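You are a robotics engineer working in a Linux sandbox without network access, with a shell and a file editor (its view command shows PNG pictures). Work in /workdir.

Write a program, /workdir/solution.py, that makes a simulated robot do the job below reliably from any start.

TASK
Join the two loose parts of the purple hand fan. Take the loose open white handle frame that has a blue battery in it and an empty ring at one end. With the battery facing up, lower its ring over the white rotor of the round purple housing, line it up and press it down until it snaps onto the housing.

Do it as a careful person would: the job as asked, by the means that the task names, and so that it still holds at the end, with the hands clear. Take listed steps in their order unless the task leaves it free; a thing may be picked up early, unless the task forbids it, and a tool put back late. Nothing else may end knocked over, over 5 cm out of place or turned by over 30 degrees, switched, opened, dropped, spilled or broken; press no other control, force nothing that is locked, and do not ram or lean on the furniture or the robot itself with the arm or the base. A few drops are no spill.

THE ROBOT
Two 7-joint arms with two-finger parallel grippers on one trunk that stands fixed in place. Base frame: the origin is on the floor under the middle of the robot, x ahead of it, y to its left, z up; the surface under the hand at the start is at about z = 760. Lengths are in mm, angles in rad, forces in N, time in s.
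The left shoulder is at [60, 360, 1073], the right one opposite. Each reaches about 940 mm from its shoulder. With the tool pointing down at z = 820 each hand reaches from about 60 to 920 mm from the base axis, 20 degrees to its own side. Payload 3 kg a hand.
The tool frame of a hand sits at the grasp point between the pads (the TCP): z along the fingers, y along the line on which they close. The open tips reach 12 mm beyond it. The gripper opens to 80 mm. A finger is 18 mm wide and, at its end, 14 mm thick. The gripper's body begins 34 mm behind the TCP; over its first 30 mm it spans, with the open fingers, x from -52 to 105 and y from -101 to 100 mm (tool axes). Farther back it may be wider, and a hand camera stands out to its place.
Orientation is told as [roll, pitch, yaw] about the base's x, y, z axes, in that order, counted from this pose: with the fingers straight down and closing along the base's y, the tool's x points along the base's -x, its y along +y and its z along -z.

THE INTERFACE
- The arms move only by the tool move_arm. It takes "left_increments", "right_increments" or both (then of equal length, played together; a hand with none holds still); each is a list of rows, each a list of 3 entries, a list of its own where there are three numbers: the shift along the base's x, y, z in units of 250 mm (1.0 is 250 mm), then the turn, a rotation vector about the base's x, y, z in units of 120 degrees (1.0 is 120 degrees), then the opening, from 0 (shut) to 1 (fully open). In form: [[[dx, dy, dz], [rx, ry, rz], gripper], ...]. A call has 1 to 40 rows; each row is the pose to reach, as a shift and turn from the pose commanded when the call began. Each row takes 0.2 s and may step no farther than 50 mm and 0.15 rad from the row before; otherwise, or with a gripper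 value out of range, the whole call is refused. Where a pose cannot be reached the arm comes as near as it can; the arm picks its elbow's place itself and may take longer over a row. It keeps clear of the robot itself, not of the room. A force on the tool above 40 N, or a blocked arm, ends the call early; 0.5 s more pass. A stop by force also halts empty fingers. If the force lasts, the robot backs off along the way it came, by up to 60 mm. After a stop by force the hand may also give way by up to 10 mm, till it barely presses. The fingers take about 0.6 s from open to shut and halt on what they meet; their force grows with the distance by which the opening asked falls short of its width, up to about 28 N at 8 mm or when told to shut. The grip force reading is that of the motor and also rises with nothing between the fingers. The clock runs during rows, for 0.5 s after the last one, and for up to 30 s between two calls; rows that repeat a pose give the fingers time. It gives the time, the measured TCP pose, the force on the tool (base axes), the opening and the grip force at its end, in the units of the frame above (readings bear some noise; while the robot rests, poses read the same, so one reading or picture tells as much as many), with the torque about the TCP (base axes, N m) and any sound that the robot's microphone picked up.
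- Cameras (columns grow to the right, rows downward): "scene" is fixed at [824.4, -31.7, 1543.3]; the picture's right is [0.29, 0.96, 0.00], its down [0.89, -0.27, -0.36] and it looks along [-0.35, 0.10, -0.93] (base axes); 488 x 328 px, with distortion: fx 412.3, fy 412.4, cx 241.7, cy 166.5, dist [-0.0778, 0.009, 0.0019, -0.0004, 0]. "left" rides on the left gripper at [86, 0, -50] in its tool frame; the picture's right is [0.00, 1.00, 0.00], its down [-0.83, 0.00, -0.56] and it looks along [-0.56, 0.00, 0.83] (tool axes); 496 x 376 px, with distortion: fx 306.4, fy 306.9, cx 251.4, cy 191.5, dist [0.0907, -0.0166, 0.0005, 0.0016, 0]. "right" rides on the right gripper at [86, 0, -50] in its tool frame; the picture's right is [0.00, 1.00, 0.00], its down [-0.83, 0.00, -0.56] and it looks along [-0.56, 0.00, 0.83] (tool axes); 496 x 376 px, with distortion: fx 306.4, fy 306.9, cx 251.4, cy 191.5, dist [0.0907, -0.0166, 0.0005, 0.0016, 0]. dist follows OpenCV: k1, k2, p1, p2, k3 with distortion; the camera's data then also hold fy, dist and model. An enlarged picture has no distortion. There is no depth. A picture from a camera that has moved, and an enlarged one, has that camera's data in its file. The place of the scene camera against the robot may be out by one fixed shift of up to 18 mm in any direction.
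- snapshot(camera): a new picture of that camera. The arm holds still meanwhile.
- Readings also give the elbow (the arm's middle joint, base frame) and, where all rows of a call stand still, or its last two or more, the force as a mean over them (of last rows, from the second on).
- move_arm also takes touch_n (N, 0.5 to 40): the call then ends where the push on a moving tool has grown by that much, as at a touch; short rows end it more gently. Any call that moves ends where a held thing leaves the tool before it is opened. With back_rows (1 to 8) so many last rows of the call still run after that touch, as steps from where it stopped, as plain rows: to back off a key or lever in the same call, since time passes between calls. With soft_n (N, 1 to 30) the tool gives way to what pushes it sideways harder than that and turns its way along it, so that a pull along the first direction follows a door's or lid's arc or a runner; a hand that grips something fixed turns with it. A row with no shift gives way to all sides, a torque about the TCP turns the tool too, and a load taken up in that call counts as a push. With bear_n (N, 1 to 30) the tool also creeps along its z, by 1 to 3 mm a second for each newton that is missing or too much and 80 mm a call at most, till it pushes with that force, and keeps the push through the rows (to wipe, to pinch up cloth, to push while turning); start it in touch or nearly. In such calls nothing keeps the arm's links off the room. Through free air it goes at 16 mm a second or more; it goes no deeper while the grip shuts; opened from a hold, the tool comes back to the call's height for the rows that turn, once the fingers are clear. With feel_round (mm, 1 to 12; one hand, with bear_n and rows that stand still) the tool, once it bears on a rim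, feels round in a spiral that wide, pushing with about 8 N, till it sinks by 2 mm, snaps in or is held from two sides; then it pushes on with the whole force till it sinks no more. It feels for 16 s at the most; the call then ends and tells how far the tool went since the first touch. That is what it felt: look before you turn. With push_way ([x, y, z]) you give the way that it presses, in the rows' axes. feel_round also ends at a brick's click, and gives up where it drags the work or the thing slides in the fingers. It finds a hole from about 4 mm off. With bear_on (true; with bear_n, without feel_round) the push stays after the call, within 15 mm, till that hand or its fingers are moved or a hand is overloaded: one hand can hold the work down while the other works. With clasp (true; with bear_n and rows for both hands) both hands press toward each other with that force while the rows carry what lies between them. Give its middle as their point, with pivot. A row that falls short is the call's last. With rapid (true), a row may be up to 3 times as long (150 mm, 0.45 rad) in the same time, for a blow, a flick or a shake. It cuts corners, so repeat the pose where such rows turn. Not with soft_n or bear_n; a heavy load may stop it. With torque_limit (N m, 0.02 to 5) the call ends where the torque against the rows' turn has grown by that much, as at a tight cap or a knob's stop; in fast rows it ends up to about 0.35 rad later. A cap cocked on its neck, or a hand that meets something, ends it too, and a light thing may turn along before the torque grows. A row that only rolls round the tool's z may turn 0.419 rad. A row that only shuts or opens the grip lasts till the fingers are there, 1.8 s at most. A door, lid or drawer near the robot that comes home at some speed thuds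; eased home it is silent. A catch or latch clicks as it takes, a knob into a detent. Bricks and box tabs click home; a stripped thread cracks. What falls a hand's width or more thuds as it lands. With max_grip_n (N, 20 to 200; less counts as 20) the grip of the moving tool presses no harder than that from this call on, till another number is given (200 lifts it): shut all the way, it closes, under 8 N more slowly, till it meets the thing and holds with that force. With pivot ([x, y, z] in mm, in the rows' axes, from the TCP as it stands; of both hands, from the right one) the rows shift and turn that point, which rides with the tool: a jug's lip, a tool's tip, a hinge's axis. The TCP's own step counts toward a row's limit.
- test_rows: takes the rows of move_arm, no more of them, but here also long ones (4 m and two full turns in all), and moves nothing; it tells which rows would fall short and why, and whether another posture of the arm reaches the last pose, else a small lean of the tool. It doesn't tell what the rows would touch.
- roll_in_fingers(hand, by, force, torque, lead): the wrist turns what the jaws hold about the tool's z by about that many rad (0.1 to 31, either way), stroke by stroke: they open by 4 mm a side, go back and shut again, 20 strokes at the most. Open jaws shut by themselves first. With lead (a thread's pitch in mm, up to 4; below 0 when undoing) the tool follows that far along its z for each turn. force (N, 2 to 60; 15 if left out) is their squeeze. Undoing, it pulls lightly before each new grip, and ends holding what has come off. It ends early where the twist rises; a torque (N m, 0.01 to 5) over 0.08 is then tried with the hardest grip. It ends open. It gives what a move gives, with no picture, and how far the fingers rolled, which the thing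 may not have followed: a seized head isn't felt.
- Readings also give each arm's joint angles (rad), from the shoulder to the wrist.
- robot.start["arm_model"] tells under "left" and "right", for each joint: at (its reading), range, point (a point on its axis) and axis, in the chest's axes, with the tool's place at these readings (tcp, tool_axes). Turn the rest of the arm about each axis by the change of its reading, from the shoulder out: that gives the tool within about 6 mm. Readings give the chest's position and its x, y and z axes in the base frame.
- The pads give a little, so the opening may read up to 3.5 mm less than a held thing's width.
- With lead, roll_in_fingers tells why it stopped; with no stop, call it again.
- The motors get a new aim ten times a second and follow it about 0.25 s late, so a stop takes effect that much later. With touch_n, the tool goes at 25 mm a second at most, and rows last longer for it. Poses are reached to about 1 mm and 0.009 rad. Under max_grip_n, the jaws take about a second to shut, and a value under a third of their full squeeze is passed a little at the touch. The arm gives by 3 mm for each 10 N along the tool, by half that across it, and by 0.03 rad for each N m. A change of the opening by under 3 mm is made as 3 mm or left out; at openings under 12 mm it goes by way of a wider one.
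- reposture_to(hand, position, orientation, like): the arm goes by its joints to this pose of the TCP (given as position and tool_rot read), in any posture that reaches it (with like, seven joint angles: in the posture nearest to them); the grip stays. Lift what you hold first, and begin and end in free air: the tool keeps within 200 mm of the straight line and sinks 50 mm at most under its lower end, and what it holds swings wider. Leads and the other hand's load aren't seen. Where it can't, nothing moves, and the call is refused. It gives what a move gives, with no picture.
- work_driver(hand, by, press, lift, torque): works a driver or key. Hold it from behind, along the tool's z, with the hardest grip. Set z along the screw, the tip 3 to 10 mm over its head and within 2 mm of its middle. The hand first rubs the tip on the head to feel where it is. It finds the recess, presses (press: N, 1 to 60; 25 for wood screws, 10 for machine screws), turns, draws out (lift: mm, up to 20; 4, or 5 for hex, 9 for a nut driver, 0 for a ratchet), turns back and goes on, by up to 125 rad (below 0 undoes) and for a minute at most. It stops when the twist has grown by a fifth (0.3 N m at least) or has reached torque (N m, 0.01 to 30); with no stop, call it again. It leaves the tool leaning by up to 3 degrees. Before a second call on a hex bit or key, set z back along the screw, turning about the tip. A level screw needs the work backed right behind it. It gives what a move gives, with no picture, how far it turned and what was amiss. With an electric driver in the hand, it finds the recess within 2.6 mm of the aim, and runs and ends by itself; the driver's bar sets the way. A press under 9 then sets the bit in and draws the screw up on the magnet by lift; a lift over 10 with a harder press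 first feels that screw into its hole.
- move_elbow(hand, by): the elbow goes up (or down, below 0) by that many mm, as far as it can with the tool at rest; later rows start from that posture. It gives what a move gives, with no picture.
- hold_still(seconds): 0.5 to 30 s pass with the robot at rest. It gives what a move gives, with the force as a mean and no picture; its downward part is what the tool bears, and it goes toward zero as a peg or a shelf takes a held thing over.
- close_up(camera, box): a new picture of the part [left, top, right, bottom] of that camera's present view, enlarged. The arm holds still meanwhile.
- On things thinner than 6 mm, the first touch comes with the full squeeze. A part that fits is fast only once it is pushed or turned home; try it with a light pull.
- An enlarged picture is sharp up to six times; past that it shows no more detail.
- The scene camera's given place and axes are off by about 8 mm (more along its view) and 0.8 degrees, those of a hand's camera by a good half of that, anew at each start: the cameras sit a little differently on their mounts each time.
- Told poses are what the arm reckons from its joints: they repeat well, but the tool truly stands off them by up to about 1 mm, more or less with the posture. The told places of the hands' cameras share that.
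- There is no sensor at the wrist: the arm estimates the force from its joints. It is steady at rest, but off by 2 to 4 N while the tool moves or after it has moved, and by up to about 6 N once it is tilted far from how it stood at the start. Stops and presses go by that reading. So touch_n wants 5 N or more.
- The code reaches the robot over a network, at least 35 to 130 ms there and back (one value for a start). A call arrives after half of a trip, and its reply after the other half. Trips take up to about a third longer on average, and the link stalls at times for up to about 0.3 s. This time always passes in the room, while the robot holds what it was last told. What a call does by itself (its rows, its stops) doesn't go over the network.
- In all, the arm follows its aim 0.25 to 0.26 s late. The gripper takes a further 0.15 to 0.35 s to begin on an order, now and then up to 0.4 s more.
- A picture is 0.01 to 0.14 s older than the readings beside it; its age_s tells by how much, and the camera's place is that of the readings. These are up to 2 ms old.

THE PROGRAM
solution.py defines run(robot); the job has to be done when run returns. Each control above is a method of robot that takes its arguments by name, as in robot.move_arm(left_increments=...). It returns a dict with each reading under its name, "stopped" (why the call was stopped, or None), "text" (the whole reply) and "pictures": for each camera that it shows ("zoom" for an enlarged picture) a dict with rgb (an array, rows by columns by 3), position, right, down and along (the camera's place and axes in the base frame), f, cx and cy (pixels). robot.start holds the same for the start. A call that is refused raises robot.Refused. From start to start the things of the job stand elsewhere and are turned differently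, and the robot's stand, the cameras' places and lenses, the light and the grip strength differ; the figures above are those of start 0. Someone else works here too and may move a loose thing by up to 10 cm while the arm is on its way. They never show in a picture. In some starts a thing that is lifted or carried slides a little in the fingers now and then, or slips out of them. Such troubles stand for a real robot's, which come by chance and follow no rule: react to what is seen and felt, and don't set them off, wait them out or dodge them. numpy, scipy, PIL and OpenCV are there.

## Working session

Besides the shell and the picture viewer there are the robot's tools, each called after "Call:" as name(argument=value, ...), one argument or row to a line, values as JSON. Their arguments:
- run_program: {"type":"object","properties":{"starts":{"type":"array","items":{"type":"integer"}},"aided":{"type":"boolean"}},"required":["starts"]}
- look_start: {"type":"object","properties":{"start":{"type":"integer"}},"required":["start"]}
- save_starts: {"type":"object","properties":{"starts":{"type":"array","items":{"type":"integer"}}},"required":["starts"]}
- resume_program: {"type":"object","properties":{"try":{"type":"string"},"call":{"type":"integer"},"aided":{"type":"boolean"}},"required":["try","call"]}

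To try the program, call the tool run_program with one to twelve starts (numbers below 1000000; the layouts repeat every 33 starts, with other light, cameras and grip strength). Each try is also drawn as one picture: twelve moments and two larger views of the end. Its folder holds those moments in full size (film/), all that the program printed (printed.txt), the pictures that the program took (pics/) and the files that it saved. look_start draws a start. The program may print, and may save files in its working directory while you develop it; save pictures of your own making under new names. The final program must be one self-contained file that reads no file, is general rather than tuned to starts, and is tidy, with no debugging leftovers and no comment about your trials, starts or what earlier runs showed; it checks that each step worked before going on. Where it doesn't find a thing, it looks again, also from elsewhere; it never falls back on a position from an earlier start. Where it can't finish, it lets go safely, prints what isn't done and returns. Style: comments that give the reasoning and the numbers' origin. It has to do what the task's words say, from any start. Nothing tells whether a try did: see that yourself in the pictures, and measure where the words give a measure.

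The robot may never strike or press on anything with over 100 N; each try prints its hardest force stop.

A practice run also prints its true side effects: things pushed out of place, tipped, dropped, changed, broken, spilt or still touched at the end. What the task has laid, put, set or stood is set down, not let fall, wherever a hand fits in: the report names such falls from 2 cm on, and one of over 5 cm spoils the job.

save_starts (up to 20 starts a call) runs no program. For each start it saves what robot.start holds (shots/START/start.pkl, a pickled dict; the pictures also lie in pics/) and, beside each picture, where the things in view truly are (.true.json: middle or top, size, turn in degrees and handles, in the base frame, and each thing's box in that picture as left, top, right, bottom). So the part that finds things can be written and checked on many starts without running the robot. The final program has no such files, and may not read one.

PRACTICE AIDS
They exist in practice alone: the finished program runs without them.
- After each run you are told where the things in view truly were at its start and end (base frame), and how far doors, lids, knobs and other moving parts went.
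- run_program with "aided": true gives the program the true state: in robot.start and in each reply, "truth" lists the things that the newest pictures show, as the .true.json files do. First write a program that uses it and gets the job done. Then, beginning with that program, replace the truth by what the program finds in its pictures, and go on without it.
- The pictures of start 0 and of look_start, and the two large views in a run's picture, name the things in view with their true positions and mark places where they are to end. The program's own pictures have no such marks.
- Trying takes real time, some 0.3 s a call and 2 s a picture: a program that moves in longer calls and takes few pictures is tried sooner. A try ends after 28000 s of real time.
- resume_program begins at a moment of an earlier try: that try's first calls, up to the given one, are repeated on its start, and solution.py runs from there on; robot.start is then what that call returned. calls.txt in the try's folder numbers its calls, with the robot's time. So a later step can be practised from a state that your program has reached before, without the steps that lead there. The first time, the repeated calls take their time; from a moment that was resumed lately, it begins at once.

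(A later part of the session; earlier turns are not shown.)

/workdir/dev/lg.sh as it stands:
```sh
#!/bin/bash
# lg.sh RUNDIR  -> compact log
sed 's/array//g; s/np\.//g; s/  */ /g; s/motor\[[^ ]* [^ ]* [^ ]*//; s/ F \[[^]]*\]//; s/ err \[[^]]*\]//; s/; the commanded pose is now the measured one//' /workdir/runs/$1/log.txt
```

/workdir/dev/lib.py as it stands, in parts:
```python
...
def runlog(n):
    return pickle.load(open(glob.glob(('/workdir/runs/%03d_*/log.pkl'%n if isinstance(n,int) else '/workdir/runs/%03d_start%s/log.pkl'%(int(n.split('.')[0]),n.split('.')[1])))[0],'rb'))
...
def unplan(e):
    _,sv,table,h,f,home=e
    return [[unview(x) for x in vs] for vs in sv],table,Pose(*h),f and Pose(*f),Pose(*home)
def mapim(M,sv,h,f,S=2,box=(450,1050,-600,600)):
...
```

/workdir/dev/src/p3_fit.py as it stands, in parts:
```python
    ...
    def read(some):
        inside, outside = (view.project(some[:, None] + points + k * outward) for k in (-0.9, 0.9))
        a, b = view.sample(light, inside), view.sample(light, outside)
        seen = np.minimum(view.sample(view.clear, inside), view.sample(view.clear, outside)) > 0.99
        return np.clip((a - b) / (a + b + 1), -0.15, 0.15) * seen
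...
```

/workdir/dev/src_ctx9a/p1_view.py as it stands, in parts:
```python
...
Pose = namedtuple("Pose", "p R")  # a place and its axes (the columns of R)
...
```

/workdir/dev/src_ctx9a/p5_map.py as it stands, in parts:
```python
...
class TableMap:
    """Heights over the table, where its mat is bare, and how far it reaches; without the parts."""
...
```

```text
truly, at the end (base frame, mm): motor housing middle [831.0, -247.0, 776.0], turned 27.0 degrees; driver bit middle [539.0, -559.0, 778.0], turned to 0.0 degrees (shut 0.0, open 360.0); driver lever middle [448.0, -514.0, 802.0], turned to -0.0 degrees (shut 0.0, open 7.0); small screw middle [556.0, -489.0, 761.0], turned -149.0 degrees; small screw middle [556.0, -482.0, 761.0], turned 141.0 degrees; small screw middle [562.0, -472.0, 761.0], turned -124.0 degrees; small screw middle [554.0, -468.0, 761.0], turned 91.0 degrees; small screw middle [545.0, -469.0, 761.0], turned 81.0 degrees; small screw middle [552.0, -456.0, 761.0], turned -94.0 degrees; electric screwdriver middle [440.0, -510.0, 778.0], turned -116.0 degrees; screw tray middle [670.0, -408.0, 773.0], turned -129.0 degrees; air speed tester middle [492.0, -786.0, 778.0], turned -135.0 degrees; vane wheel middle [560.0, -800.0, 783.0], turned to 0.0 degrees (shut 0.0, open 360.0); screw tray middle [745.0, -360.0, 773.0], turned -131.0 degrees; hand fan middle [338.0, -649.0, 776.0], turned -131.0 degrees; rear shell middle [734.0, 622.0, 663.0], turned 135.0 degrees
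truly, parts that move: fan rotor turns from 0 (shut) to 360 (open) degrees: 0 at the start, 0 to 0 on the way, 0 at the end; fan rotor turns from 0 (shut) to 360 (open) degrees: -0 at the start, -0 to -0 on the way, -0 at the end; fan button slides from 0 (shut) to 1 (open) mm: -0 at the start, -0 to -0 on the way, -0 at the end; long carton flap turns from 0 (shut) to 180 (open) degrees: 215.6 at the start, 215.6 to 215.6 on the way, 215.6 at the end; fan rotor turns from 0 (shut) to 360 (open) degrees: -0 at the start, -0 to 0.1 on the way, -0 at the end; driver bit turns from 0 (shut) to 360 (open) degrees: 0 at the start, 0 to 0 on the way, 0 at the end; driver lever turns from 0 (shut) to 7 (open) degrees: -0 at the start, -0 to -0 on the way, -0 at the end; fan rotor turns from 0 (shut) to 360 (open) degrees: 0.1 at the start, -0.1 to 0.1 on the way, 0 at the end
The frame is snapped onto the housing.

start 130: the program ran to its end; ended at 155 s after 64 calls; force stops 0; side effects: none; picture: runs/035_start130/film.png
truly, at the start (base frame, mm): motor housing middle [580.0, -165.0, 773.0], turned 59.0 degrees; fan rotor middle [580.0, -165.0, 793.0], turned to 0.0 degrees (shut 0.0, open 360.0); cooling plate middle [579.0, -211.0, 762.0], turned -7.0 degrees; cooling plate lead middle [579.0, -197.0, 765.0]; motor lead middle [618.0, -180.0, 775.0]; square hanging loop middle [629.0, -226.0, 761.0], turned 159.0 degrees; small screw middle [515.0, -414.0, 761.0], turned 16.0 degrees; motor plug middle [640.0, -173.0, 763.0], turned 47.0 degrees; small screw middle [521.0, -438.0, 761.0], turned 36.0 degrees; small screw middle [529.0, -442.0, 761.0], turned -109.0 degrees; small screw middle [525.0, -444.0, 761.0], turned -123.0 degrees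; small screw middle [505.0, -445.0, 761.0], turned -159.0 degrees; small screw middle [530.0, -451.0, 761.0], turned 71.0 degrees; small screw middle [536.0, -452.0, 761.0], turned 28.0 degrees; small screw middle [518.0, -451.0, 761.0], turned -118.0 degrees; small screw middle [523.0, -453.0, 761.0], turned 50.0 degrees
truly, at the end (base frame, mm): motor housing middle [581.0, -167.0, 776.0], turned 60.0 degrees; driver bit middle [539.0, -559.0, 778.0], turned to 0.0 degrees (shut 0.0, open 360.0); small screw middle [556.0, -489.0, 761.0], turned -149.0 degrees; small screw middle [556.0, -482.0, 761.0], turned 141.0 degrees; small screw middle [562.0, -472.0, 761.0], turned -124.0 degrees; small screw middle [554.0, -468.0, 761.0], turned 91.0 degrees; small screw middle [545.0, -469.0, 761.0], turned 81.0 degrees; small screw middle [552.0, -456.0, 761.0], turned -94.0 degrees; electric screwdriver middle [440.0, -510.0, 778.0], turned -116.0 degrees; screw tray middle [670.0, -408.0, 773.0], turned -129.0 degrees; air speed tester middle [492.0, -786.0, 778.0], turned -135.0 degrees; vane wheel middle [560.0, -800.0, 783.0], turned to 0.0 degrees (shut 0.0, open 360.0); screw tray middle [745.0, -360.0, 773.0], turned -131.0 degrees; rear shell middle [734.0, 622.0, 663.0], turned 135.0 degrees; rear shell middle [711.0, 671.0, 663.0], turned -45.0 degrees; rear shell middle [807.0, 551.0, 663.0], turned 135.0 degrees
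truly, parts that move: fan rotor turns from 0 (shut) to 360 (open) degrees: 0 at the start, 0 to 0.6 on the way, 0.6 at the end; fan button slides from 0 (shut) to 1 (open) mm: -0 at the start, -0 to -0 on the way, -0 at the end; long carton flap turns from 0 (shut) to 180 (open) degrees: 215.6 at the start, 215.6 to 215.6 on the way, 215.6 at the end; driver lever turns from 0 (shut) to 7 (open) degrees: -0 at the start, -0 to -0 on the way, -0 at the end; direction slide slides from 0 (shut) to 6 (open) mm: 0 at the start, 0 to 0 on the way, 0 at the end; fan rotor turns from 0 (shut) to 360 (open) degrees: 0 at the start, 0 to 0 on the way, 0 at the end; fan rotor turns from 0 (shut) to 360 (open) degrees: -0 at the start, -0 to -0 on the way, -0 at the end; outer carton flap turns from 0 (shut) to 180 (open) degrees: 213.6 at the start, 213.6 to 213.6 on the way, 213.6 at the end
The frame is snapped onto the housing.

start 102: the program ran to its end; ended at 197 s after 94 calls; force stops 0; side effects: none; picture: runs/035_start102/film.png
truly, at the start (base frame, mm): motor housing middle [780.0, -91.0, 773.0], turned 135.0 degrees; square hanging loop middle [664.0, -262.0, 761.0], turned 159.0 degrees; small screw middle [541.0, -480.0, 761.0], turned -159.0 degrees; small screw middle [560.0, -479.0, 761.0], turned -123.0 degrees; small screw middle [553.0, -486.0, 761.0], turned -118.0 degrees; small screw middle [566.0, -487.0, 761.0], turned 71.0 degrees; small screw middle [559.0, -488.0, 761.0], turned 50.0 degrees; small screw middle [540.0, -494.0, 761.0], turned 36.0 degrees; small screw middle [579.0, -493.0, 761.0], turned -67.0 degrees; small screw middle [553.0, -497.0, 761.0], turned 115.0 degrees; small screw middle [563.0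, -498.0, 761.0], turned 150.0 degrees; small screw middle [561.0, -501.0, 761.0], turned -26.0 degrees; screw tray middle [705.0, -443.0, 773.0], turned -129.0 degrees; small screw middle [550.0, -507.0, 761.0], turned -162.0 degrees; small screw middle [559.0, -507.0, 761.0], turned 126.0 degrees; small screw middle [567.0, -507.0, 761.0], turned -166.0 degrees
truly, at the end (base frame, mm): motor housing middle [781.0, -90.0, 776.0], turned 135.0 degrees; driver lever middle [484.0, -550.0, 802.0], turned to -0.0 degrees (shut 0.0, open 7.0); driver bit middle [574.0, -595.0, 778.0], turned to 0.0 degrees (shut 0.0, open 360.0); small screw middle [591.0, -517.0, 761.0], turned 141.0 degrees; small screw middle [567.0, -507.0, 761.0], turned -166.0 degrees; small screw middle [597.0, -507.0, 761.0], turned -124.0 degrees; small screw middle [581.0, -504.0, 761.0], turned 81.0 degrees; small screw middle [559.0, -507.0, 761.0], turned 126.0 degrees; electric screwdriver middle [475.0, -546.0, 778.0], turned -116.0 degrees; small screw middle [574.0, -499.0, 761.0], turned -6.0 degrees; small screw middle [561.0, -501.0, 761.0], turned -26.0 degrees; small screw middle [550.0, -507.0, 761.0], turned -162.0 degrees; small screw middle [563.0, -498.0, 761.0], turned 150.0 degrees; small screw middle [579.0, -493.0, 761.0], turned -67.0 degrees; small screw middle [573.0, -494.0, 761.0], turned 142.0 degrees; small screw middle [562.0, -494.0, 761.0], turned -23.0 degrees
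truly, parts that move: fan rotor turns from 0 (shut) to 360 (open) degrees: 0 at the start, 0 to 0.2 on the way, 0.2 at the end; fan button slides from 0 (shut) to 1 (open) mm: -0 at the start, -0 to -0 on the way, -0 at the end; fan rotor turns from 0 (shut) to 360 (open) degrees: 0 at the start, 0 to 0 on the way, 0 at the end; fan rotor turns from 0 (shut) to 360 (open) degrees: -0 at the start, -0 to -0 on the way, -0 at the end; long carton flap turns from 0 (shut) to 180 (open) degrees: 215.6 at the start, 215.6 to 215.6 on the way, 215.6 at the end; outer carton flap turns from 0 (shut) to 180 (open) degrees: 213.6 at the start, 213.6 to 213.6 on the way, 213.6 at the end; driver lever turns from 0 (shut) to 7 (open) degrees: -0 at the start, -0 to -0 on the way, -0 at the end; driver bit turns from 0 (shut) to 360 (open) degrees: 0 at the start, 0 to 0 on the way, 0 at the end
Trouble: the right arm was stopped: stopped in row 4 (right hand): the held thing left the tool; the commanded pose is now the measured one.
The frame is snapped onto the housing.

start 103: the program ran to its end; ended at 149 s after 65 calls; force stops 0; side effects: none; picture: runs/035_start103/film.png
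truly, at the start (base frame, mm): motor housing middle [735.0, -70.0, 773.0], turned -91.0 degrees; square hanging loop middle [629.0, -226.0, 761.0], turned 159.0 degrees; motor plug middle [678.0, -93.0, 763.0], turned -103.0 degrees; motor lead middle [694.0, -76.0, 775.0]; fan rotor middle [735.0, -70.0, 793.0], turned to 0.0 degrees (shut 0.0, open 360.0); screw tray middle [745.0, -360.0, 773.0], turned -131.0 degrees; screw tray middle [670.0, -408.0, 773.0], turned -129.0 degrees; cooling plate middle [712.0, -30.0, 762.0], turned -157.0 degrees; battery cell middle [768.0, 38.0, 772.0], turned -135.0 degrees; round hanging loop middle [835.0, -112.0, 769.0], turned -115.0 degrees; handle frame middle [793.0, 14.0, 771.0], turned -135.0 degrees; fan button middle [790.0, -8.0, 768.0], slid to -0.0 (shut 0.0, open 1.0); rear shell middle [914.0, -149.0, 793.0], turned -115.0 degrees; handle frame middle [914.0, -149.0, 781.0], turned -115.0 degrees; fan rotor middle [960.0, -171.0, 796.0], turned to -0.0 degrees (shut 0.0, open 360.0); electric screwdriver middle [440.0, -510.0, 778.0], turned -116.0 degrees
truly, at the end (base frame, mm): motor housing middle [742.0, -64.0, 776.0], turned -71.0 degrees; driver bit middle [539.0, -559.0, 778.0], turned to 0.0 degrees (shut 0.0, open 360.0); small screw middle [556.0, -489.0, 761.0], turned -149.0 degrees; small screw middle [556.0, -482.0, 761.0], turned 141.0 degrees; small screw middle [562.0, -472.0, 761.0], turned -124.0 degrees; small screw middle [554.0, -468.0, 761.0], turned 91.0 degrees; small screw middle [545.0, -469.0, 761.0], turned 81.0 degrees; small screw middle [532.0, -471.0, 761.0], turned -166.0 degrees; small screw middle [538.0, -464.0, 761.0], turned -6.0 degrees; small screw middle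 [552.0, -456.0, 761.0], turned -94.0 degrees; small screw middle [544.0, -457.0, 761.0], turned -67.0 degrees; small screw middle [537.0, -458.0, 761.0], turned 142.0 degrees; electric screwdriver middle [440.0, -510.0, 778.0], turned -116.0 degrees; screw tray middle [670.0, -408.0, 773.0], turned -129.0 degrees; air speed tester middle [492.0, -786.0, 778.0], turned -135.0 degrees; vane wheel middle [560.0, -800.0, 783.0], turned to 0.0 degrees (shut 0.0, open 360.0)
truly, parts that move: fan rotor turns from 0 (shut) to 360 (open) degrees: 0 at the start, 0 to 0 on the way, 0 at the end; fan button slides from 0 (shut) to 1 (open) mm: -0 at the start, -0 to -0 on the way, -0 at the end; fan rotor turns from 0 (shut) to 360 (open) degrees: -0 at the start, -0 to -0 on the way, -0 at the end; fan rotor turns from 0 (shut) to 360 (open) degrees: 0 at the start, 0 to 0.3 on the way, 0.3 at the end; long carton flap turns from 0 (shut) to 180 (open) degrees: 215.6 at the start, 215.6 to 215.6 on the way, 215.6 at the end; fan rotor turns from 0 (shut) to 360 (open) degrees: 0 at the start, 0 to 0.3 on the way, 0.3 at the end; outer carton flap turns from 0 (shut) to 180 (open) degrees: 213.6 at the start, 213.6 to 213.6 on the way, 213.6 at the end; fan rotor turns from 0 (shut) to 360 (open) degrees: 0.3 at the start, 0.3 to 0.3 on the way, 0.3 at the end
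The frame is snapped onto the housing.

start 104: the program ran to its end; ended at 138 s after 62 calls; force stops 0; side effects: none; picture: runs/035_start104/film.png
truly, at the start (base frame, mm): motor housing middle [690.0, -170.0, 773.0], turned 32.0 degrees; square hanging loop middle [664.0, -262.0, 761.0], turned 159.0 degrees; fan rotor middle [690.0, -170.0, 793.0], turned to 0.0 degrees (shut 0.0, open 360.0); cooling plate middle [669.0, -210.0, 762.0], turned -34.0 degrees; motor lead middle [718.0, -200.0, 775.0]; motor plug middle [740.0, -204.0, 763.0], turned 20.0 degrees; small screw middle [550.0, -450.0, 761.0], turned 16.0 degrees; screw tray middle [705.0, -443.0, 773.0], turned -129.0 degrees; screw tray middle [780.0, -396.0, 773.0], turned -131.0 degrees; battery cell middle [803.0, 3.0, 772.0], turned -135.0 degrees; handle frame middle [828.0, -22.0, 771.0], turned -135.0 degrees; fan button middle [826.0, -44.0, 768.0], slid to -0.0 (shut 0.0, open 1.0); round hanging loop middle [871.0, -147.0, 769.0], turned -115.0 degrees; handle frame middle [950.0, -185.0, 781.0], turned -115.0 degrees; rear shell middle [950.0, -185.0, 793.0], turned -115.0 degrees
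truly, at the end (base frame, mm): motor housing middle [690.0, -169.0, 776.0], turned 34.0 degrees; driver lever middle [484.0, -550.0, 802.0], turned to -0.0 degrees (shut 0.0, open 7.0); driver bit middle [574.0, -595.0, 778.0], turned to 0.0 degrees (shut 0.0, open 360.0); small screw middle [567.0, -507.0, 761.0], turned -166.0 degrees; small screw middle [559.0, -507.0, 761.0], turned 126.0 degrees; electric screwdriver middle [475.0, -546.0, 778.0], turned -116.0 degrees; small screw middle [550.0, -507.0, 761.0], turned -162.0 degrees; small screw middle [561.0, -501.0, 761.0], turned -26.0 degrees; small screw middle [574.0, -499.0, 761.0], turned -6.0 degrees; small screw middle [563.0, -498.0, 761.0], turned 150.0 degrees; small screw middle [579.0, -493.0, 761.0], turned -67.0 degrees; small screw middle [573.0, -494.0, 761.0], turned 142.0 degrees; small screw middle [562.0, -494.0, 761.0], turned -23.0 degrees; small screw middle [553.0, -497.0, 761.0], turned 115.0 degrees; small screw middle [588.0, -492.0, 761.0], turned -94.0 degrees; small screw middle [571.0, -487.0, 761.0], turned 28.0 degrees
truly, parts that move: fan rotor turns from 0 (shut) to 360 (open) degrees: 0 at the start, -1.5 to 0 on the way, -1.5 at the end; fan button slides from 0 (shut) to 1 (open) mm: -0 at the start, -0 to -0 on the way, -0 at the end; fan rotor turns from 0 (shut) to 360 (open) degrees: 0 at the start, 0 to 0 on the way, 0 at the end; fan rotor turns from 0 (shut) to 360 (open) degrees: -0 at the start, -0 to -0 on the way, -0 at the end; long carton flap turns from 0 (shut) to 180 (open) degrees: 215.6 at the start, 215.6 to 215.6 on the way, 215.6 at the end; outer carton flap turns from 0 (shut) to 180 (open) degrees: 213.6 at the start, 213.6 to 213.6 on the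 way, 213.6 at the end; fan rotor turns from 0 (shut) to 360 (open) degrees: -0.3 at the start, -0.3 to -0.3 on the way, -0.3 at the end; fan rotor turns from 0 (shut) to 360 (open) degrees: -1.5 at the start, -1.5 to -1.5 on the way, -1.5 at the end
The frame is snapped onto the housing.

start 105: the program ran to its end; ended at 92 s after 49 calls; force stops 0; side effects: none; picture: runs/035_start105/film.png
truly, at the start (base frame, mm): motor housing middle [723.0, -104.0, 773.0], turned 73.0 degrees; square hanging loop middle [593.0, -262.0, 761.0], turned 159.0 degrees; screw tray middle [634.0, -443.0, 773.0], turned -129.0 degrees; screw tray middle [709.0, -396.0, 773.0], turned -131.0 degrees; small screw middle [517.0, -492.0, 761.0], turned -94.0 degrees; small screw middle [519.0, -503.0, 761.0], turned 91.0 degrees; small screw middle [526.0, -507.0, 761.0], turned -124.0 degrees; battery cell middle [733.0, 3.0, 772.0], turned -135.0 degrees; small screw middle [521.0, -517.0, 761.0], turned 141.0 degrees; small screw middle [521.0, -524.0, 761.0], turned -149.0 degrees; fan rotor middle [723.0, -104.0, 793.0], turned to 0.0 degrees (shut 0.0, open 360.0); handle frame middle [757.0, -22.0, 771.0], turned -135.0 degrees; cooling plate middle [734.0, -148.0, 762.0], turned 7.0 degrees; fan button middle [755.0, -44.0, 768.0], slid to -0.0 (shut 0.0, open 1.0); motor lead middle [764.0, -108.0, 775.0]; round hanging loop middle [800.0, -147.0, 769.0], turned -115.0 degrees
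truly, at the end (base frame, mm): motor housing middle [718.0, -95.0, 776.0], turned 83.0 degrees; driver bit middle [504.0, -595.0, 778.0], turned to 0.0 degrees (shut 0.0, open 360.0); small screw middle [521.0, -524.0, 761.0], turned -149.0 degrees; small screw middle [526.0, -507.0, 761.0], turned -124.0 degrees; driver lever middle [413.0, -550.0, 802.0], turned to -0.0 degrees (shut 0.0, open 7.0); screw tray middle [634.0, -443.0, 773.0], turned -129.0 degrees; electric screwdriver middle [405.0, -546.0, 778.0], turned -116.0 degrees; screw tray middle [709.0, -396.0, 773.0], turned -131.0 degrees; air speed tester middle [457.0, -821.0, 778.0], turned -135.0 degrees; rear shell middle [263.0, -650.0, 793.0], turned -131.0 degrees; square hanging loop middle [593.0, -262.0, 761.0], turned 159.0 degrees; hand fan middle [303.0, -685.0, 776.0], turned -131.0 degrees; rear shell middle [772.0, 516.0, 663.0], turned 135.0 degrees; rear shell middle [748.0, 563.0, 663.0], turned -45.0 degrees; handle frame middle [263.0, -650.0, 781.0], turned -131.0 degrees; rear shell middle [822.0, 493.0, 663.0], turned -44.0 degrees
truly, parts that move: fan rotor turns from 0 (shut) to 360 (open) degrees: 0 at the start, -0.6 to 0 on the way, -0.6 at the end; fan button slides from 0 (shut) to 1 (open) mm: -0 at the start, -0 to -0 on the way, -0 at the end; driver bit turns from 0 (shut) to 360 (open) degrees: 0 at the start, 0 to 0 on the way, 0 at the end; fan rotor turns from 0 (shut) to 360 (open) degrees: 0 at the start, 0 to 0 on the way, 0 at the end; fan rotor turns from 0 (shut) to 360 (open) degrees: -0 at the start, -0 to -0 on the way, -0 at the end; fan rotor turns from 0 (shut) to 360 (open) degrees: -0.6 at the start, -0.9 to -0.6 on the way, -0.9 at the end; fan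 rotor turns from 0 (shut) to 360 (open) degrees: -0.6 at the start, -0.6 to -0.6 on the way, -0.6 at the end; fan rotor turns from 0 (shut) to 360 (open) degrees: -0.7 at the start, -0.9 to -0.7 on the way, -0.9 at the end
The frame is snapped onto the housing.

start 106: the program ran to its end; ended at 164 s after 69 calls; force stops 0; side effects: none; picture: runs/035_start106/film.png
truly, at the start (base frame, mm): motor housing middle [572.0, -194.0, 773.0], turned -41.0 degrees; motor lead middle [551.0, -230.0, 775.0]; fan rotor middle [572.0, -194.0, 793.0], turned to -0.0 degrees (shut 0.0, open 360.0); direction slide middle [393.0, -487.0, 799.0], slid to 0.0 (shut 0.0, open 6.0); motor plug middle [554.0, -253.0, 763.0], turned -53.0 degrees; cooling plate middle [527.0, -186.0, 762.0], turned -107.0 degrees; driver lever middle [448.0, -514.0, 802.0], turned to -0.0 degrees (shut 0.0, open 7.0); electric screwdriver middle [440.0, -510.0, 778.0], turned -116.0 degrees; square hanging loop middle [629.0, -226.0, 761.0], turned 159.0 degrees; battery cell middle [768.0, 38.0, 772.0], turned -135.0 degrees; screw tray middle [670.0, -408.0, 773.0], turned -129.0 degrees; handle frame middle [793.0, 14.0, 771.0], turned -135.0 degrees; driver bit middle [539.0, -559.0, 778.0], turned to 0.0 degrees (shut 0.0, open 360.0); rear shell middle [299.0, -615.0, 793.0], turned -131.0 degrees; screw tray middle [745.0, -360.0, 773.0], turned -131.0 degrees; handle frame middle [299.0, -615.0, 781.0], turned -131.0 degrees
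truly, at the end (base frame, mm): motor housing middle [574.0, -194.0, 776.0], turned -41.0 degrees; driver bit middle [539.0, -559.0, 778.0], turned to 0.0 degrees (shut 0.0, open 360.0); driver lever middle [448.0, -514.0, 802.0], turned to -0.0 degrees (shut 0.0, open 7.0); small screw middle [556.0, -489.0, 761.0], turned -149.0 degrees; small screw middle [556.0, -482.0, 761.0], turned 141.0 degrees; small screw middle [562.0, -472.0, 761.0], turned -124.0 degrees; small screw middle [554.0, -468.0, 761.0], turned 91.0 degrees; small screw middle [545.0, -469.0, 761.0], turned 81.0 degrees; small screw middle [552.0, -456.0, 761.0], turned -94.0 degrees; small screw middle [544.0, -457.0, 761.0], turned -67.0 degrees; electric screwdriver middle [440.0, -510.0, 778.0], turned -116.0 degrees; screw tray middle [670.0, -408.0, 773.0], turned -129.0 degrees; air speed tester middle [492.0, -786.0, 778.0], turned -135.0 degrees; vane wheel middle [560.0, -800.0, 783.0], turned to 0.0 degrees (shut 0.0, open 360.0); rear shell middle [299.0, -615.0, 793.0], turned -131.0 degrees; screw tray middle [745.0, -360.0, 773.0], turned -131.0 degrees
truly, parts that move: fan rotor turns from 0 (shut) to 360 (open) degrees: -0 at the start, -0.3 to 0.1 on the way, 0.1 at the end; direction slide slides from 0 (shut) to 6 (open) mm: 0 at the start, 0 to 0 on the way, 0 at the end; driver lever turns from 0 (shut) to 7 (open) degrees: -0 at the start, -0 to -0 on the way, -0 at the end; driver bit turns from 0 (shut) to 360 (open) degrees: 0 at the start, 0 to 0 on the way, 0 at the end; long carton flap turns from 0 (shut) to 180 (open) degrees: 215.6 at the start, 215.6 to 215.6 on the way, 215.6 at the end; fan rotor turns from 0 (shut) to 360 (open) degrees: -0 at the start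, -0 to -0 on the way, -0 at the end; fan rotor turns from 0 (shut) to 360 (open) degrees: -0 at the start, -0 to -0 on the way, -0 at the end; fan button slides from 0 (shut) to 1 (open) mm: -0 at the start, -0 to -0 on the way, -0 at the end
The frame is snapped onto the housing.

start 107: the program ran to its end; ended at 156 s after 69 calls; force stops 0; side effects: none; picture: runs/035_start107/film.png
truly, at the start (base frame, mm): motor housing middle [844.0, -276.0, 773.0], turned -110.0 degrees; direction slide middle [393.0, -487.0, 799.0], slid to 0.0 (shut 0.0, open 6.0); driver lever middle [448.0, -514.0, 802.0], turned to -0.0 degrees (shut 0.0, open 7.0); battery cell middle [768.0, 38.0, 772.0], turned -135.0 degrees; electric screwdriver middle [440.0, -510.0, 778.0], turned -116.0 degrees; square hanging loop middle [629.0, -226.0, 761.0], turned 159.0 degrees; handle frame middle [793.0, 14.0, 771.0], turned -135.0 degrees; screw tray middle [670.0, -408.0, 773.0], turned -129.0 degrees; driver bit middle [539.0, -559.0, 778.0], turned to 0.0 degrees (shut 0.0, open 360.0); screw tray middle [745.0, -360.0, 773.0], turned -131.0 degrees; long carton flap middle [699.0, 371.0, 648.0], turned to 215.6 degrees (shut 0.0, open 180.0); round hanging loop middle [835.0, -112.0, 769.0], turned -115.0 degrees; motor plug middle [783.0, -280.0, 763.0], turned -122.0 degrees; outer carton flap middle [707.0, 369.0, 622.0], turned to 213.6 degrees (shut 0.0, open 180.0); motor lead middle [804.0, -269.0, 775.0]
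truly, at the end (base frame, mm): motor housing middle [844.0, -275.0, 776.0], turned -111.0 degrees; driver bit middle [539.0, -559.0, 778.0], turned to 0.0 degrees (shut 0.0, open 360.0); small screw middle [556.0, -489.0, 761.0], turned -149.0 degrees; small screw middle [556.0, -482.0, 761.0], turned 141.0 degrees; small screw middle [562.0, -472.0, 761.0], turned -124.0 degrees; small screw middle [554.0, -468.0, 761.0], turned 91.0 degrees; small screw middle [545.0, -469.0, 761.0], turned 81.0 degrees; small screw middle [532.0, -471.0, 761.0], turned -166.0 degrees; small screw middle [538.0, -464.0, 761.0], turned -6.0 degrees; small screw middle [552.0, -456.0, 761.0], turned -94.0 degrees; small screw middle [544.0, -457.0, 761.0], turned -67.0 degrees; small screw middle [537.0, -458.0, 761.0], turned 142.0 degrees; small screw middle [536.0, -452.0, 761.0], turned 28.0 degrees; electric screwdriver middle [440.0, -510.0, 778.0], turned -116.0 degrees; screw tray middle [670.0, -408.0, 773.0], turned -129.0 degrees; air speed tester middle [492.0, -786.0, 778.0], turned -135.0 degrees
truly, parts that move: direction slide slides from 0 (shut) to 6 (open) mm: 0 at the start, 0 to 0 on the way, 0 at the end; driver lever turns from 0 (shut) to 7 (open) degrees: -0 at the start, -0 to -0 on the way, -0 at the end; driver bit turns from 0 (shut) to 360 (open) degrees: 0 at the start, 0 to 0 on the way, 0 at the end; long carton flap turns from 0 (shut) to 180 (open) degrees: 215.6 at the start, 215.6 to 215.6 on the way, 215.6 at the end; outer carton flap turns from 0 (shut) to 180 (open) degrees: 213.6 at the start, 213.6 to 213.6 on the way, 213.6 at the end; fan rotor turns from 0 (shut) to 360 (open) degrees: 0 at the start, 0 to 0 on the way, 0 at the end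; fan rotor turns from 0 (shut) to 360 (open) degrees: -0 at the start, -0 to -0 on the way, -0 at the end; fan button slides from 0 (shut) to 1 (open) mm: -0 at the start, -0 to -0 on the way, -0 at the end
The frame is snapped onto the housing.

start 108: the program ran to its end; ended at 84 s after 43 calls; force stops 0; side effects: none; picture: runs/035_start108/film.png
truly, at the start (base frame, mm): motor housing middle [752.0, -226.0, 773.0], turned -175.0 degrees; square hanging loop middle [593.0, -262.0, 761.0], turned 159.0 degrees; fan rotor middle [752.0, -226.0, 793.0], turned to 0.0 degrees (shut 0.0, open 360.0); screw tray middle [634.0, -443.0, 773.0], turned -129.0 degrees; screw tray middle [709.0, -396.0, 773.0], turned -131.0 degrees; motor lead middle [742.0, -187.0, 775.0]; motor plug middle [724.0, -172.0, 763.0], turned 172.0 degrees; cooling plate middle [790.0, -200.0, 762.0], turned 119.0 degrees; round hanging loop middle [800.0, -147.0, 769.0], turned -115.0 degrees; driver lever middle [413.0, -550.0, 802.0], turned to -0.0 degrees (shut 0.0, open 7.0); battery cell middle [733.0, 3.0, 772.0], turned -135.0 degrees; electric screwdriver middle [405.0, -546.0, 778.0], turned -116.0 degrees; handle frame middle [879.0, -185.0, 781.0], turned -115.0 degrees; fan button middle [755.0, -44.0, 768.0], slid to -0.0 (shut 0.0, open 1.0); rear shell middle [879.0, -185.0, 793.0], turned -115.0 degrees; handle frame middle [757.0, -22.0, 771.0], turned -135.0 degrees
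truly, at the end (base frame, mm): motor housing middle [752.0, -225.0, 776.0], turned -178.0 degrees; driver bit middle [504.0, -595.0, 778.0], turned to 0.0 degrees (shut 0.0, open 360.0); small screw middle [521.0, -524.0, 761.0], turned -149.0 degrees; small screw middle [521.0, -517.0, 761.0], turned 141.0 degrees; small screw middle [526.0, -507.0, 761.0], turned -124.0 degrees; driver lever middle [413.0, -550.0, 802.0], turned to -0.0 degrees (shut 0.0, open 7.0); screw tray middle [634.0, -443.0, 773.0], turned -129.0 degrees; electric screwdriver middle [405.0, -546.0, 778.0], turned -116.0 degrees; screw tray middle [709.0, -396.0, 773.0], turned -131.0 degrees; air speed tester middle [457.0, -821.0, 778.0], turned -135.0 degrees; rear shell middle [698.0, 587.0, 663.0], turned 135.0 degrees; rear shell middle [676.0, 635.0, 663.0], turned -45.0 degrees; rear shell middle [263.0, -650.0, 793.0], turned -131.0 degrees; square hanging loop middle [593.0, -262.0, 761.0], turned 159.0 degrees; rear shell middle [772.0, 516.0, 663.0], turned 135.0 degrees; rear shell middle [748.0, 563.0, 663.0], turned -45.0 degrees
truly, parts that move: fan rotor turns from 0 (shut) to 360 (open) degrees: 0 at the start, 0 to 0.2 on the way, 0.1 at the end; driver lever turns from 0 (shut) to 7 (open) degrees: -0 at the start, -0 to -0 on the way, -0 at the end; fan button slides from 0 (shut) to 1 (open) mm: -0 at the start, -0 to -0 on the way, -0 at the end; fan rotor turns from 0 (shut) to 360 (open) degrees: 0 at the start, 0 to 0 on the way, 0 at the end; fan rotor turns from 0 (shut) to 360 (open) degrees: -0 at the start, -0 to -0 on the way, -0 at the end; long carton flap turns from 0 (shut) to 180 (open) degrees: 215.6 at the start, 215.6 to 215.6 on the way, 215.6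 at the end; driver bit turns from 0 (shut) to 360 (open) degrees: 0 at the start, 0 to 0 on the way, 0 at the end
The frame is snapped onto the housing.
```

View /workdir/runs/035_start112/film.png

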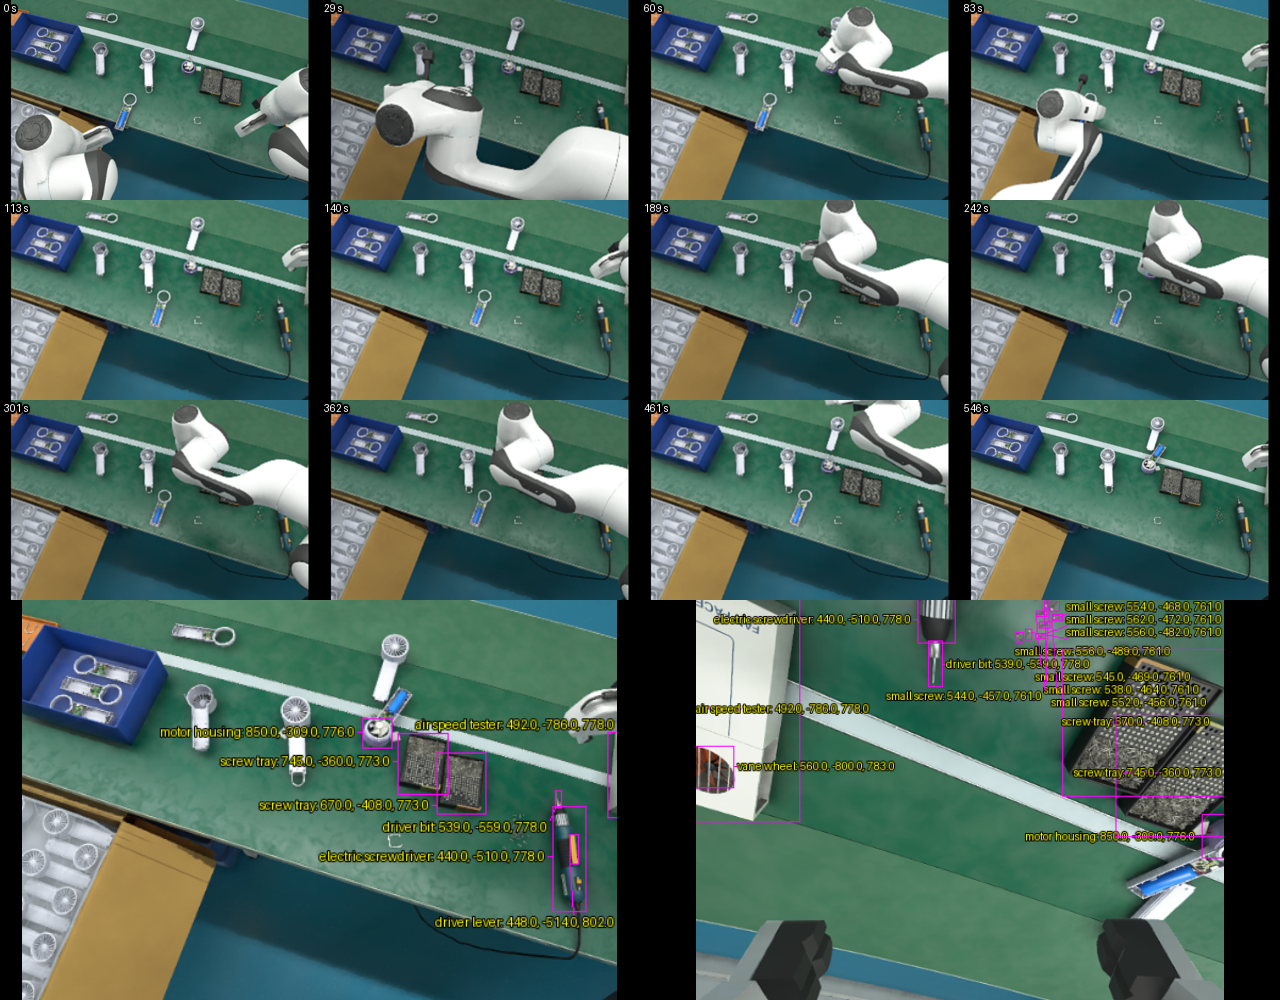

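```bash
cd /workdir; cat dev/lg2.sh; grep -E "PLAN|REST|^[a-z_]+ t|ALONG|left the tool|learn" runs/035_start112/log.txt | cut -c1-210 | grep -vE "^(survey|inspect_housing|carry|let_go)"; cat runs/035_start112/printed.txt
```

```text
#!/bin/bash
/workdir/dev/lg.sh $1 | sed 's/ q3 [^ ]* q7 [^ ]*//; s/the force on the tool changed.*handl/TOUCH handl/; s/the force on the tool changed.*/TOUCH/; s/ cpu [0-9]*//; s/\.0\b//g; s/guess \[[^]]*\]//; s/ handl\[[^]]*78[01]\]\/-[0-9]*\/7 handl/ handl/' | grep -v "^left_\|^right_\|^ move . [0-9]* .*10[37][0-9]\|^survey\|COOLER" | cut -c1-${2:-170}
look_round t None cpu 0
   learn [ 846.83 -305.24  760.1     0.      0.    -55.95] L [0. 0. 0. 0. 0. 0.] R [ 0.33 -0.85  2.76  0.02  0.01  0.  ] table 760.1
  PLAN (28.4, 'right', -13, False, ('right', array([-4.22, -9.07,  0.  ]), 0, 10)) room 12
shift_housing t 31.9 cpu 12
   learn [ 842.61 -314.42  760.05    0.      0.    -55.97] L [0. 0. 0. 0. 0. 0.] R [ 0.32 -0.79  2.54  0.01  0.01 -0.  ] table 760.05
  PLAN (19.8, 'right', -13, False, None) room 0
pass_frame_on t 59.8 cpu 14
  REST (array([ 777.03, -151.27,  760.1 ,    0.  ,    0.  ,  136.  ]), 'left', 7, 84)
pick_frame t 59.8 cpu 17
   learn [829.77 -21.98 759.82   0.     0.   134.84] L [ -2.02   1.11 -10.14  -0.03  -0.02   0.  ] R [ 0.33 -0.84  2.77  0.01  0.01 -0.  ] table 759.82
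put_frame_down t 94.5 cpu 23
  PLAN (7.8, 'right', -13, True, None) room 0
pick_frame t 103.6 cpu 23
   learn [ 776.33 -150.    759.88    0.      0.    135.94] L [ -2.01   1.12 -10.2   -0.03  -0.02   0.  ] R [ 0.32 -1.11  2.9  -0.07  0.01  0.  ] table 759.88
     move r 20 [ 831.81 -283.8   829.53] [  3.08 -13.  ] err [-82.21 148.2  -37.93] F [1.7, 1.0, -0.7] gap 0.0 q3 0.531 q7 -1.656 stopped in row 4 (right hand): the held thing left the tool; the commanded pose 
clear_hands t 128.0 cpu 25
recover_frame t 130.0 cpu 25
look_round t 145.7 cpu 29
   learn [ 842.65 -314.58  759.89    0.      0.    -55.95] L [ -2.     1.12 -10.22  -0.03  -0.02   0.  ] R [ 0.31 -1.04  2.9  -0.08  0.01  0.  ] table 759.89
  PLAN (52.5, 'right', -13, True, ('right', array([-19.48,   9.33,   0.21]), 50, 0)) room 52
shift_housing t 177.9 cpu 38
   learn [ 823.73 -305.36  759.89    0.      0.     -6.34] L [ -2.     1.12 -10.22  -0.03  -0.02   0.  ] R [ 0.31 -1.06  2.84 -0.08  0.01  0.  ] table 759.89
  PLAN (51.6, 'right', -13, True, ('right', array([-0.56,  0.11,  0.21]), 0, 0)) room 12
shift_housing t 215.9 cpu 40
   learn [ 823.58 -304.18  759.89    0.      0.     -6.85] L [ -2.01   1.12 -10.21  -0.03  -0.02   0.  ] R [ 0.3  -1.06  2.84 -0.09  0.01  0.  ] table 759.89
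  PLAN (51.6, 'right', -13, True, ('right', array([-0.41, -1.08,  0.22]), 1, 0)) room 12
shift_housing t 244.0 cpu 43
   learn [ 823.24 -304.65  759.86    0.      0.     -5.98] L [ -2.01   1.12 -10.19  -0.03  -0.02   0.  ] R [ 0.26 -1.08  2.85 -0.09  0.01  0.  ] table 759.86
  PLAN (51.6, 'right', -13, True, ('right', array([-0.08, -0.6 ,  0.24]), 0, 0)) room 12
shift_housing t 272.6 cpu 45
   learn [ 823.16 -304.51  759.86    0.      0.     -5.97] L [ -2.01   1.12 -10.18  -0.03  -0.02   0.  ] R [ 0.25 -1.09  2.82 -0.09  0.01  0.  ] table 759.86
  PLAN (51.6, 'right', -13, True, ('right', array([ 0.01, -0.74,  0.25]), 0, 0)) room 12
shift_housing t 300.8 cpu 47
   learn [ 823.94 -305.15  759.86    0.      0.     -5.99] L [ -2.01   1.12 -10.18  -0.03  -0.02   0.  ] R [ 0.25 -1.09  2.82 -0.09  0.01  0.  ] table 759.86
clear_hands t 329.3 cpu 48
look_round t 329.3 cpu 48
   learn [ 823.75 -305.32  759.79    0.      0.     -6.36] L [ -2.02   1.11 -10.12  -0.03  -0.02   0.  ] R [ 0.25 -1.11  2.86 -0.09  0.01  0.  ] table 759.79
  PLAN (46.3, 'right', -17, True, ('right', array([27.31, -2.35,  0.31]), -60, 0)) room 152
shift_housing t 348.7 cpu 60
   learn [ 850.93 -306.55  759.78    0.      0.    -65.34] L [ -2.02   1.11 -10.11  -0.03  -0.02   0.  ] R [ 0.25 -1.1   2.88 -0.09  0.01  0.  ] table 759.78
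  PLAN (13.1, 'right', -17, True, None) room 0
pick_frame t 390.2 cpu 62
   learn [ 776.54 -154.22  759.83    0.      0.    133.26] L [ -2.01   1.12 -10.16  -0.03  -0.02   0.  ] R [ 0.26 -1.35  2.86 -0.18  0.   -0.  ] table 759.83
     move r 20 [ 754.59 -221.46  791.5 ] [ -6.49 -17.  ] err [-14.29  93.46  -0.4 ] F [-0.1, -0.5, -0.2] gap 0.0 q3 0.286 q7 -1.81 stopped in row 4 (right hand): the held thing left the tool; the commanded pose
clear_hands t 402.4 cpu 63
recover_frame t 404.4 cpu 63
look_round t 419.8 cpu 69
   learn [ 851.07 -306.52  759.85    0.      0.    -65.22] L [ -2.01   1.12 -10.18  -0.03  -0.02   0.  ] R [ 0.26 -1.34  2.85 -0.18  0.   -0.  ] table 759.85
  PLAN (13.1, 'right', -17, True, None) room 0
pick_frame t 465.6 cpu 87
   learn [ 776.31 -156.28  759.87    0.      0.    131.68] L [ -2.01   1.12 -10.2   -0.03  -0.02   0.  ] R [ 0.26 -1.46  2.84 -0.22  0.   -0.  ] table 759.87
lower_ring t 495.4 cpu 89
line_up t 495.4 cpu 89
seat_ring t 502.4 cpu 90
clear_hands t 504.2 cpu 90
press_ring t 514.1 cpu 90
see_frame_on_housing t 514.1 cpu 90
see_frame_on_housing t 537.1 cpu 91
clear_hands t 539.0 cpu 92
end t 546.2 cpu 92
Trouble: the right arm was stopped: stopped in row 4 (right hand): the held thing left the tool; the commanded pose is now the measured one.
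Trouble: the parts do not come to lie as planned.
Trouble: the right arm was stopped: stopped in row 4 (right hand): the held thing left the tool; the commanded pose is now the measured one.
Trouble: the frame has tipped too far in the fingers.
The frame is snapped onto the housing.
```

```bash
cd /workdir; cat dev/t_why.py; cat > dev/t_maps3.py <<'P'
exec(open('dev/lib.py').read())
L=[e for e in runlog(sys.argv[1]) if e[0]=='plan']
ims=[]
for k in map(int,sys.argv[2:]):
    sv,table,h,f,home=unplan(L[k]); M=TableMap(sv,table,h,f)
    x,y=h.p[:2]
    S=4; box=(x-130,x+190,y-190,y+130)
    M2=M
    hm=M.heights.copy(); 
    im=mapim(M,sv,h,Pose(h.p,h.R),S=S,box=box)
    ims.append(im); print(k,len(sv),[s[0].camera.p for s in sv])
cv2.imwrite('dev/m.png',np.hstack(ims))
P
python dev/t_maps3.py 35.112 1 3 8
```

```text
exec(open('dev/lib.py').read())
ims=[]
for n in sys.argv[1:]:
    E=[e for e in runlog(".".join(n.split(".")[:2])) if e[0]=='plan']
    sv,table,h,f,home=unplan(E[int((n.split(".")+[0])[2])]); M=TableMap(sv,table,h,f)
    r=FakeRobot(int(n.split('.')[1])%33); arms=[Arm(r,'left'),Arm(r,'right')]
    P=Planner(arms,M,h,f); print(n,show(h),'dist',np.linalg.norm((h.p-arms[1].shoulder)[:2]))
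    for ang in range(-50,51,10):
        row=[]
        for sl in (0,-13,-26,-38,10,20):
            g=shifted(h,RAD(ang),sl); sh=P.seating_holds(g)
            row.append('%3.0f/%4.1f/%4.1f/%4.1f'%(P.room_cost(g),sh[0][0] if sh else np.inf,P.press(g)[0],P.shift(g)[0]))
        print('%4d'%ang,' | '.join(row))
    c=h.p; ims.append(mapim(M,sv,h,h,2,(c[0]-160,c[0]+160,c[1]-180,c[1]+180)))
cv2.imwrite('dev/m.png',np.hstack(ims))
1 2 [array([ 848.35, -331.57, 1158.84]), array([ 794.08,  -11.41, 1158.04])]
3 2 [array([ 843.27, -313.79, 1157.5 ]), array([ 743.47, -119.87, 1158.4 ])]
8 2 [array([ 823.85, -305.74, 1157.84]), array([ 745.52, -120.84, 1157.64])]
```

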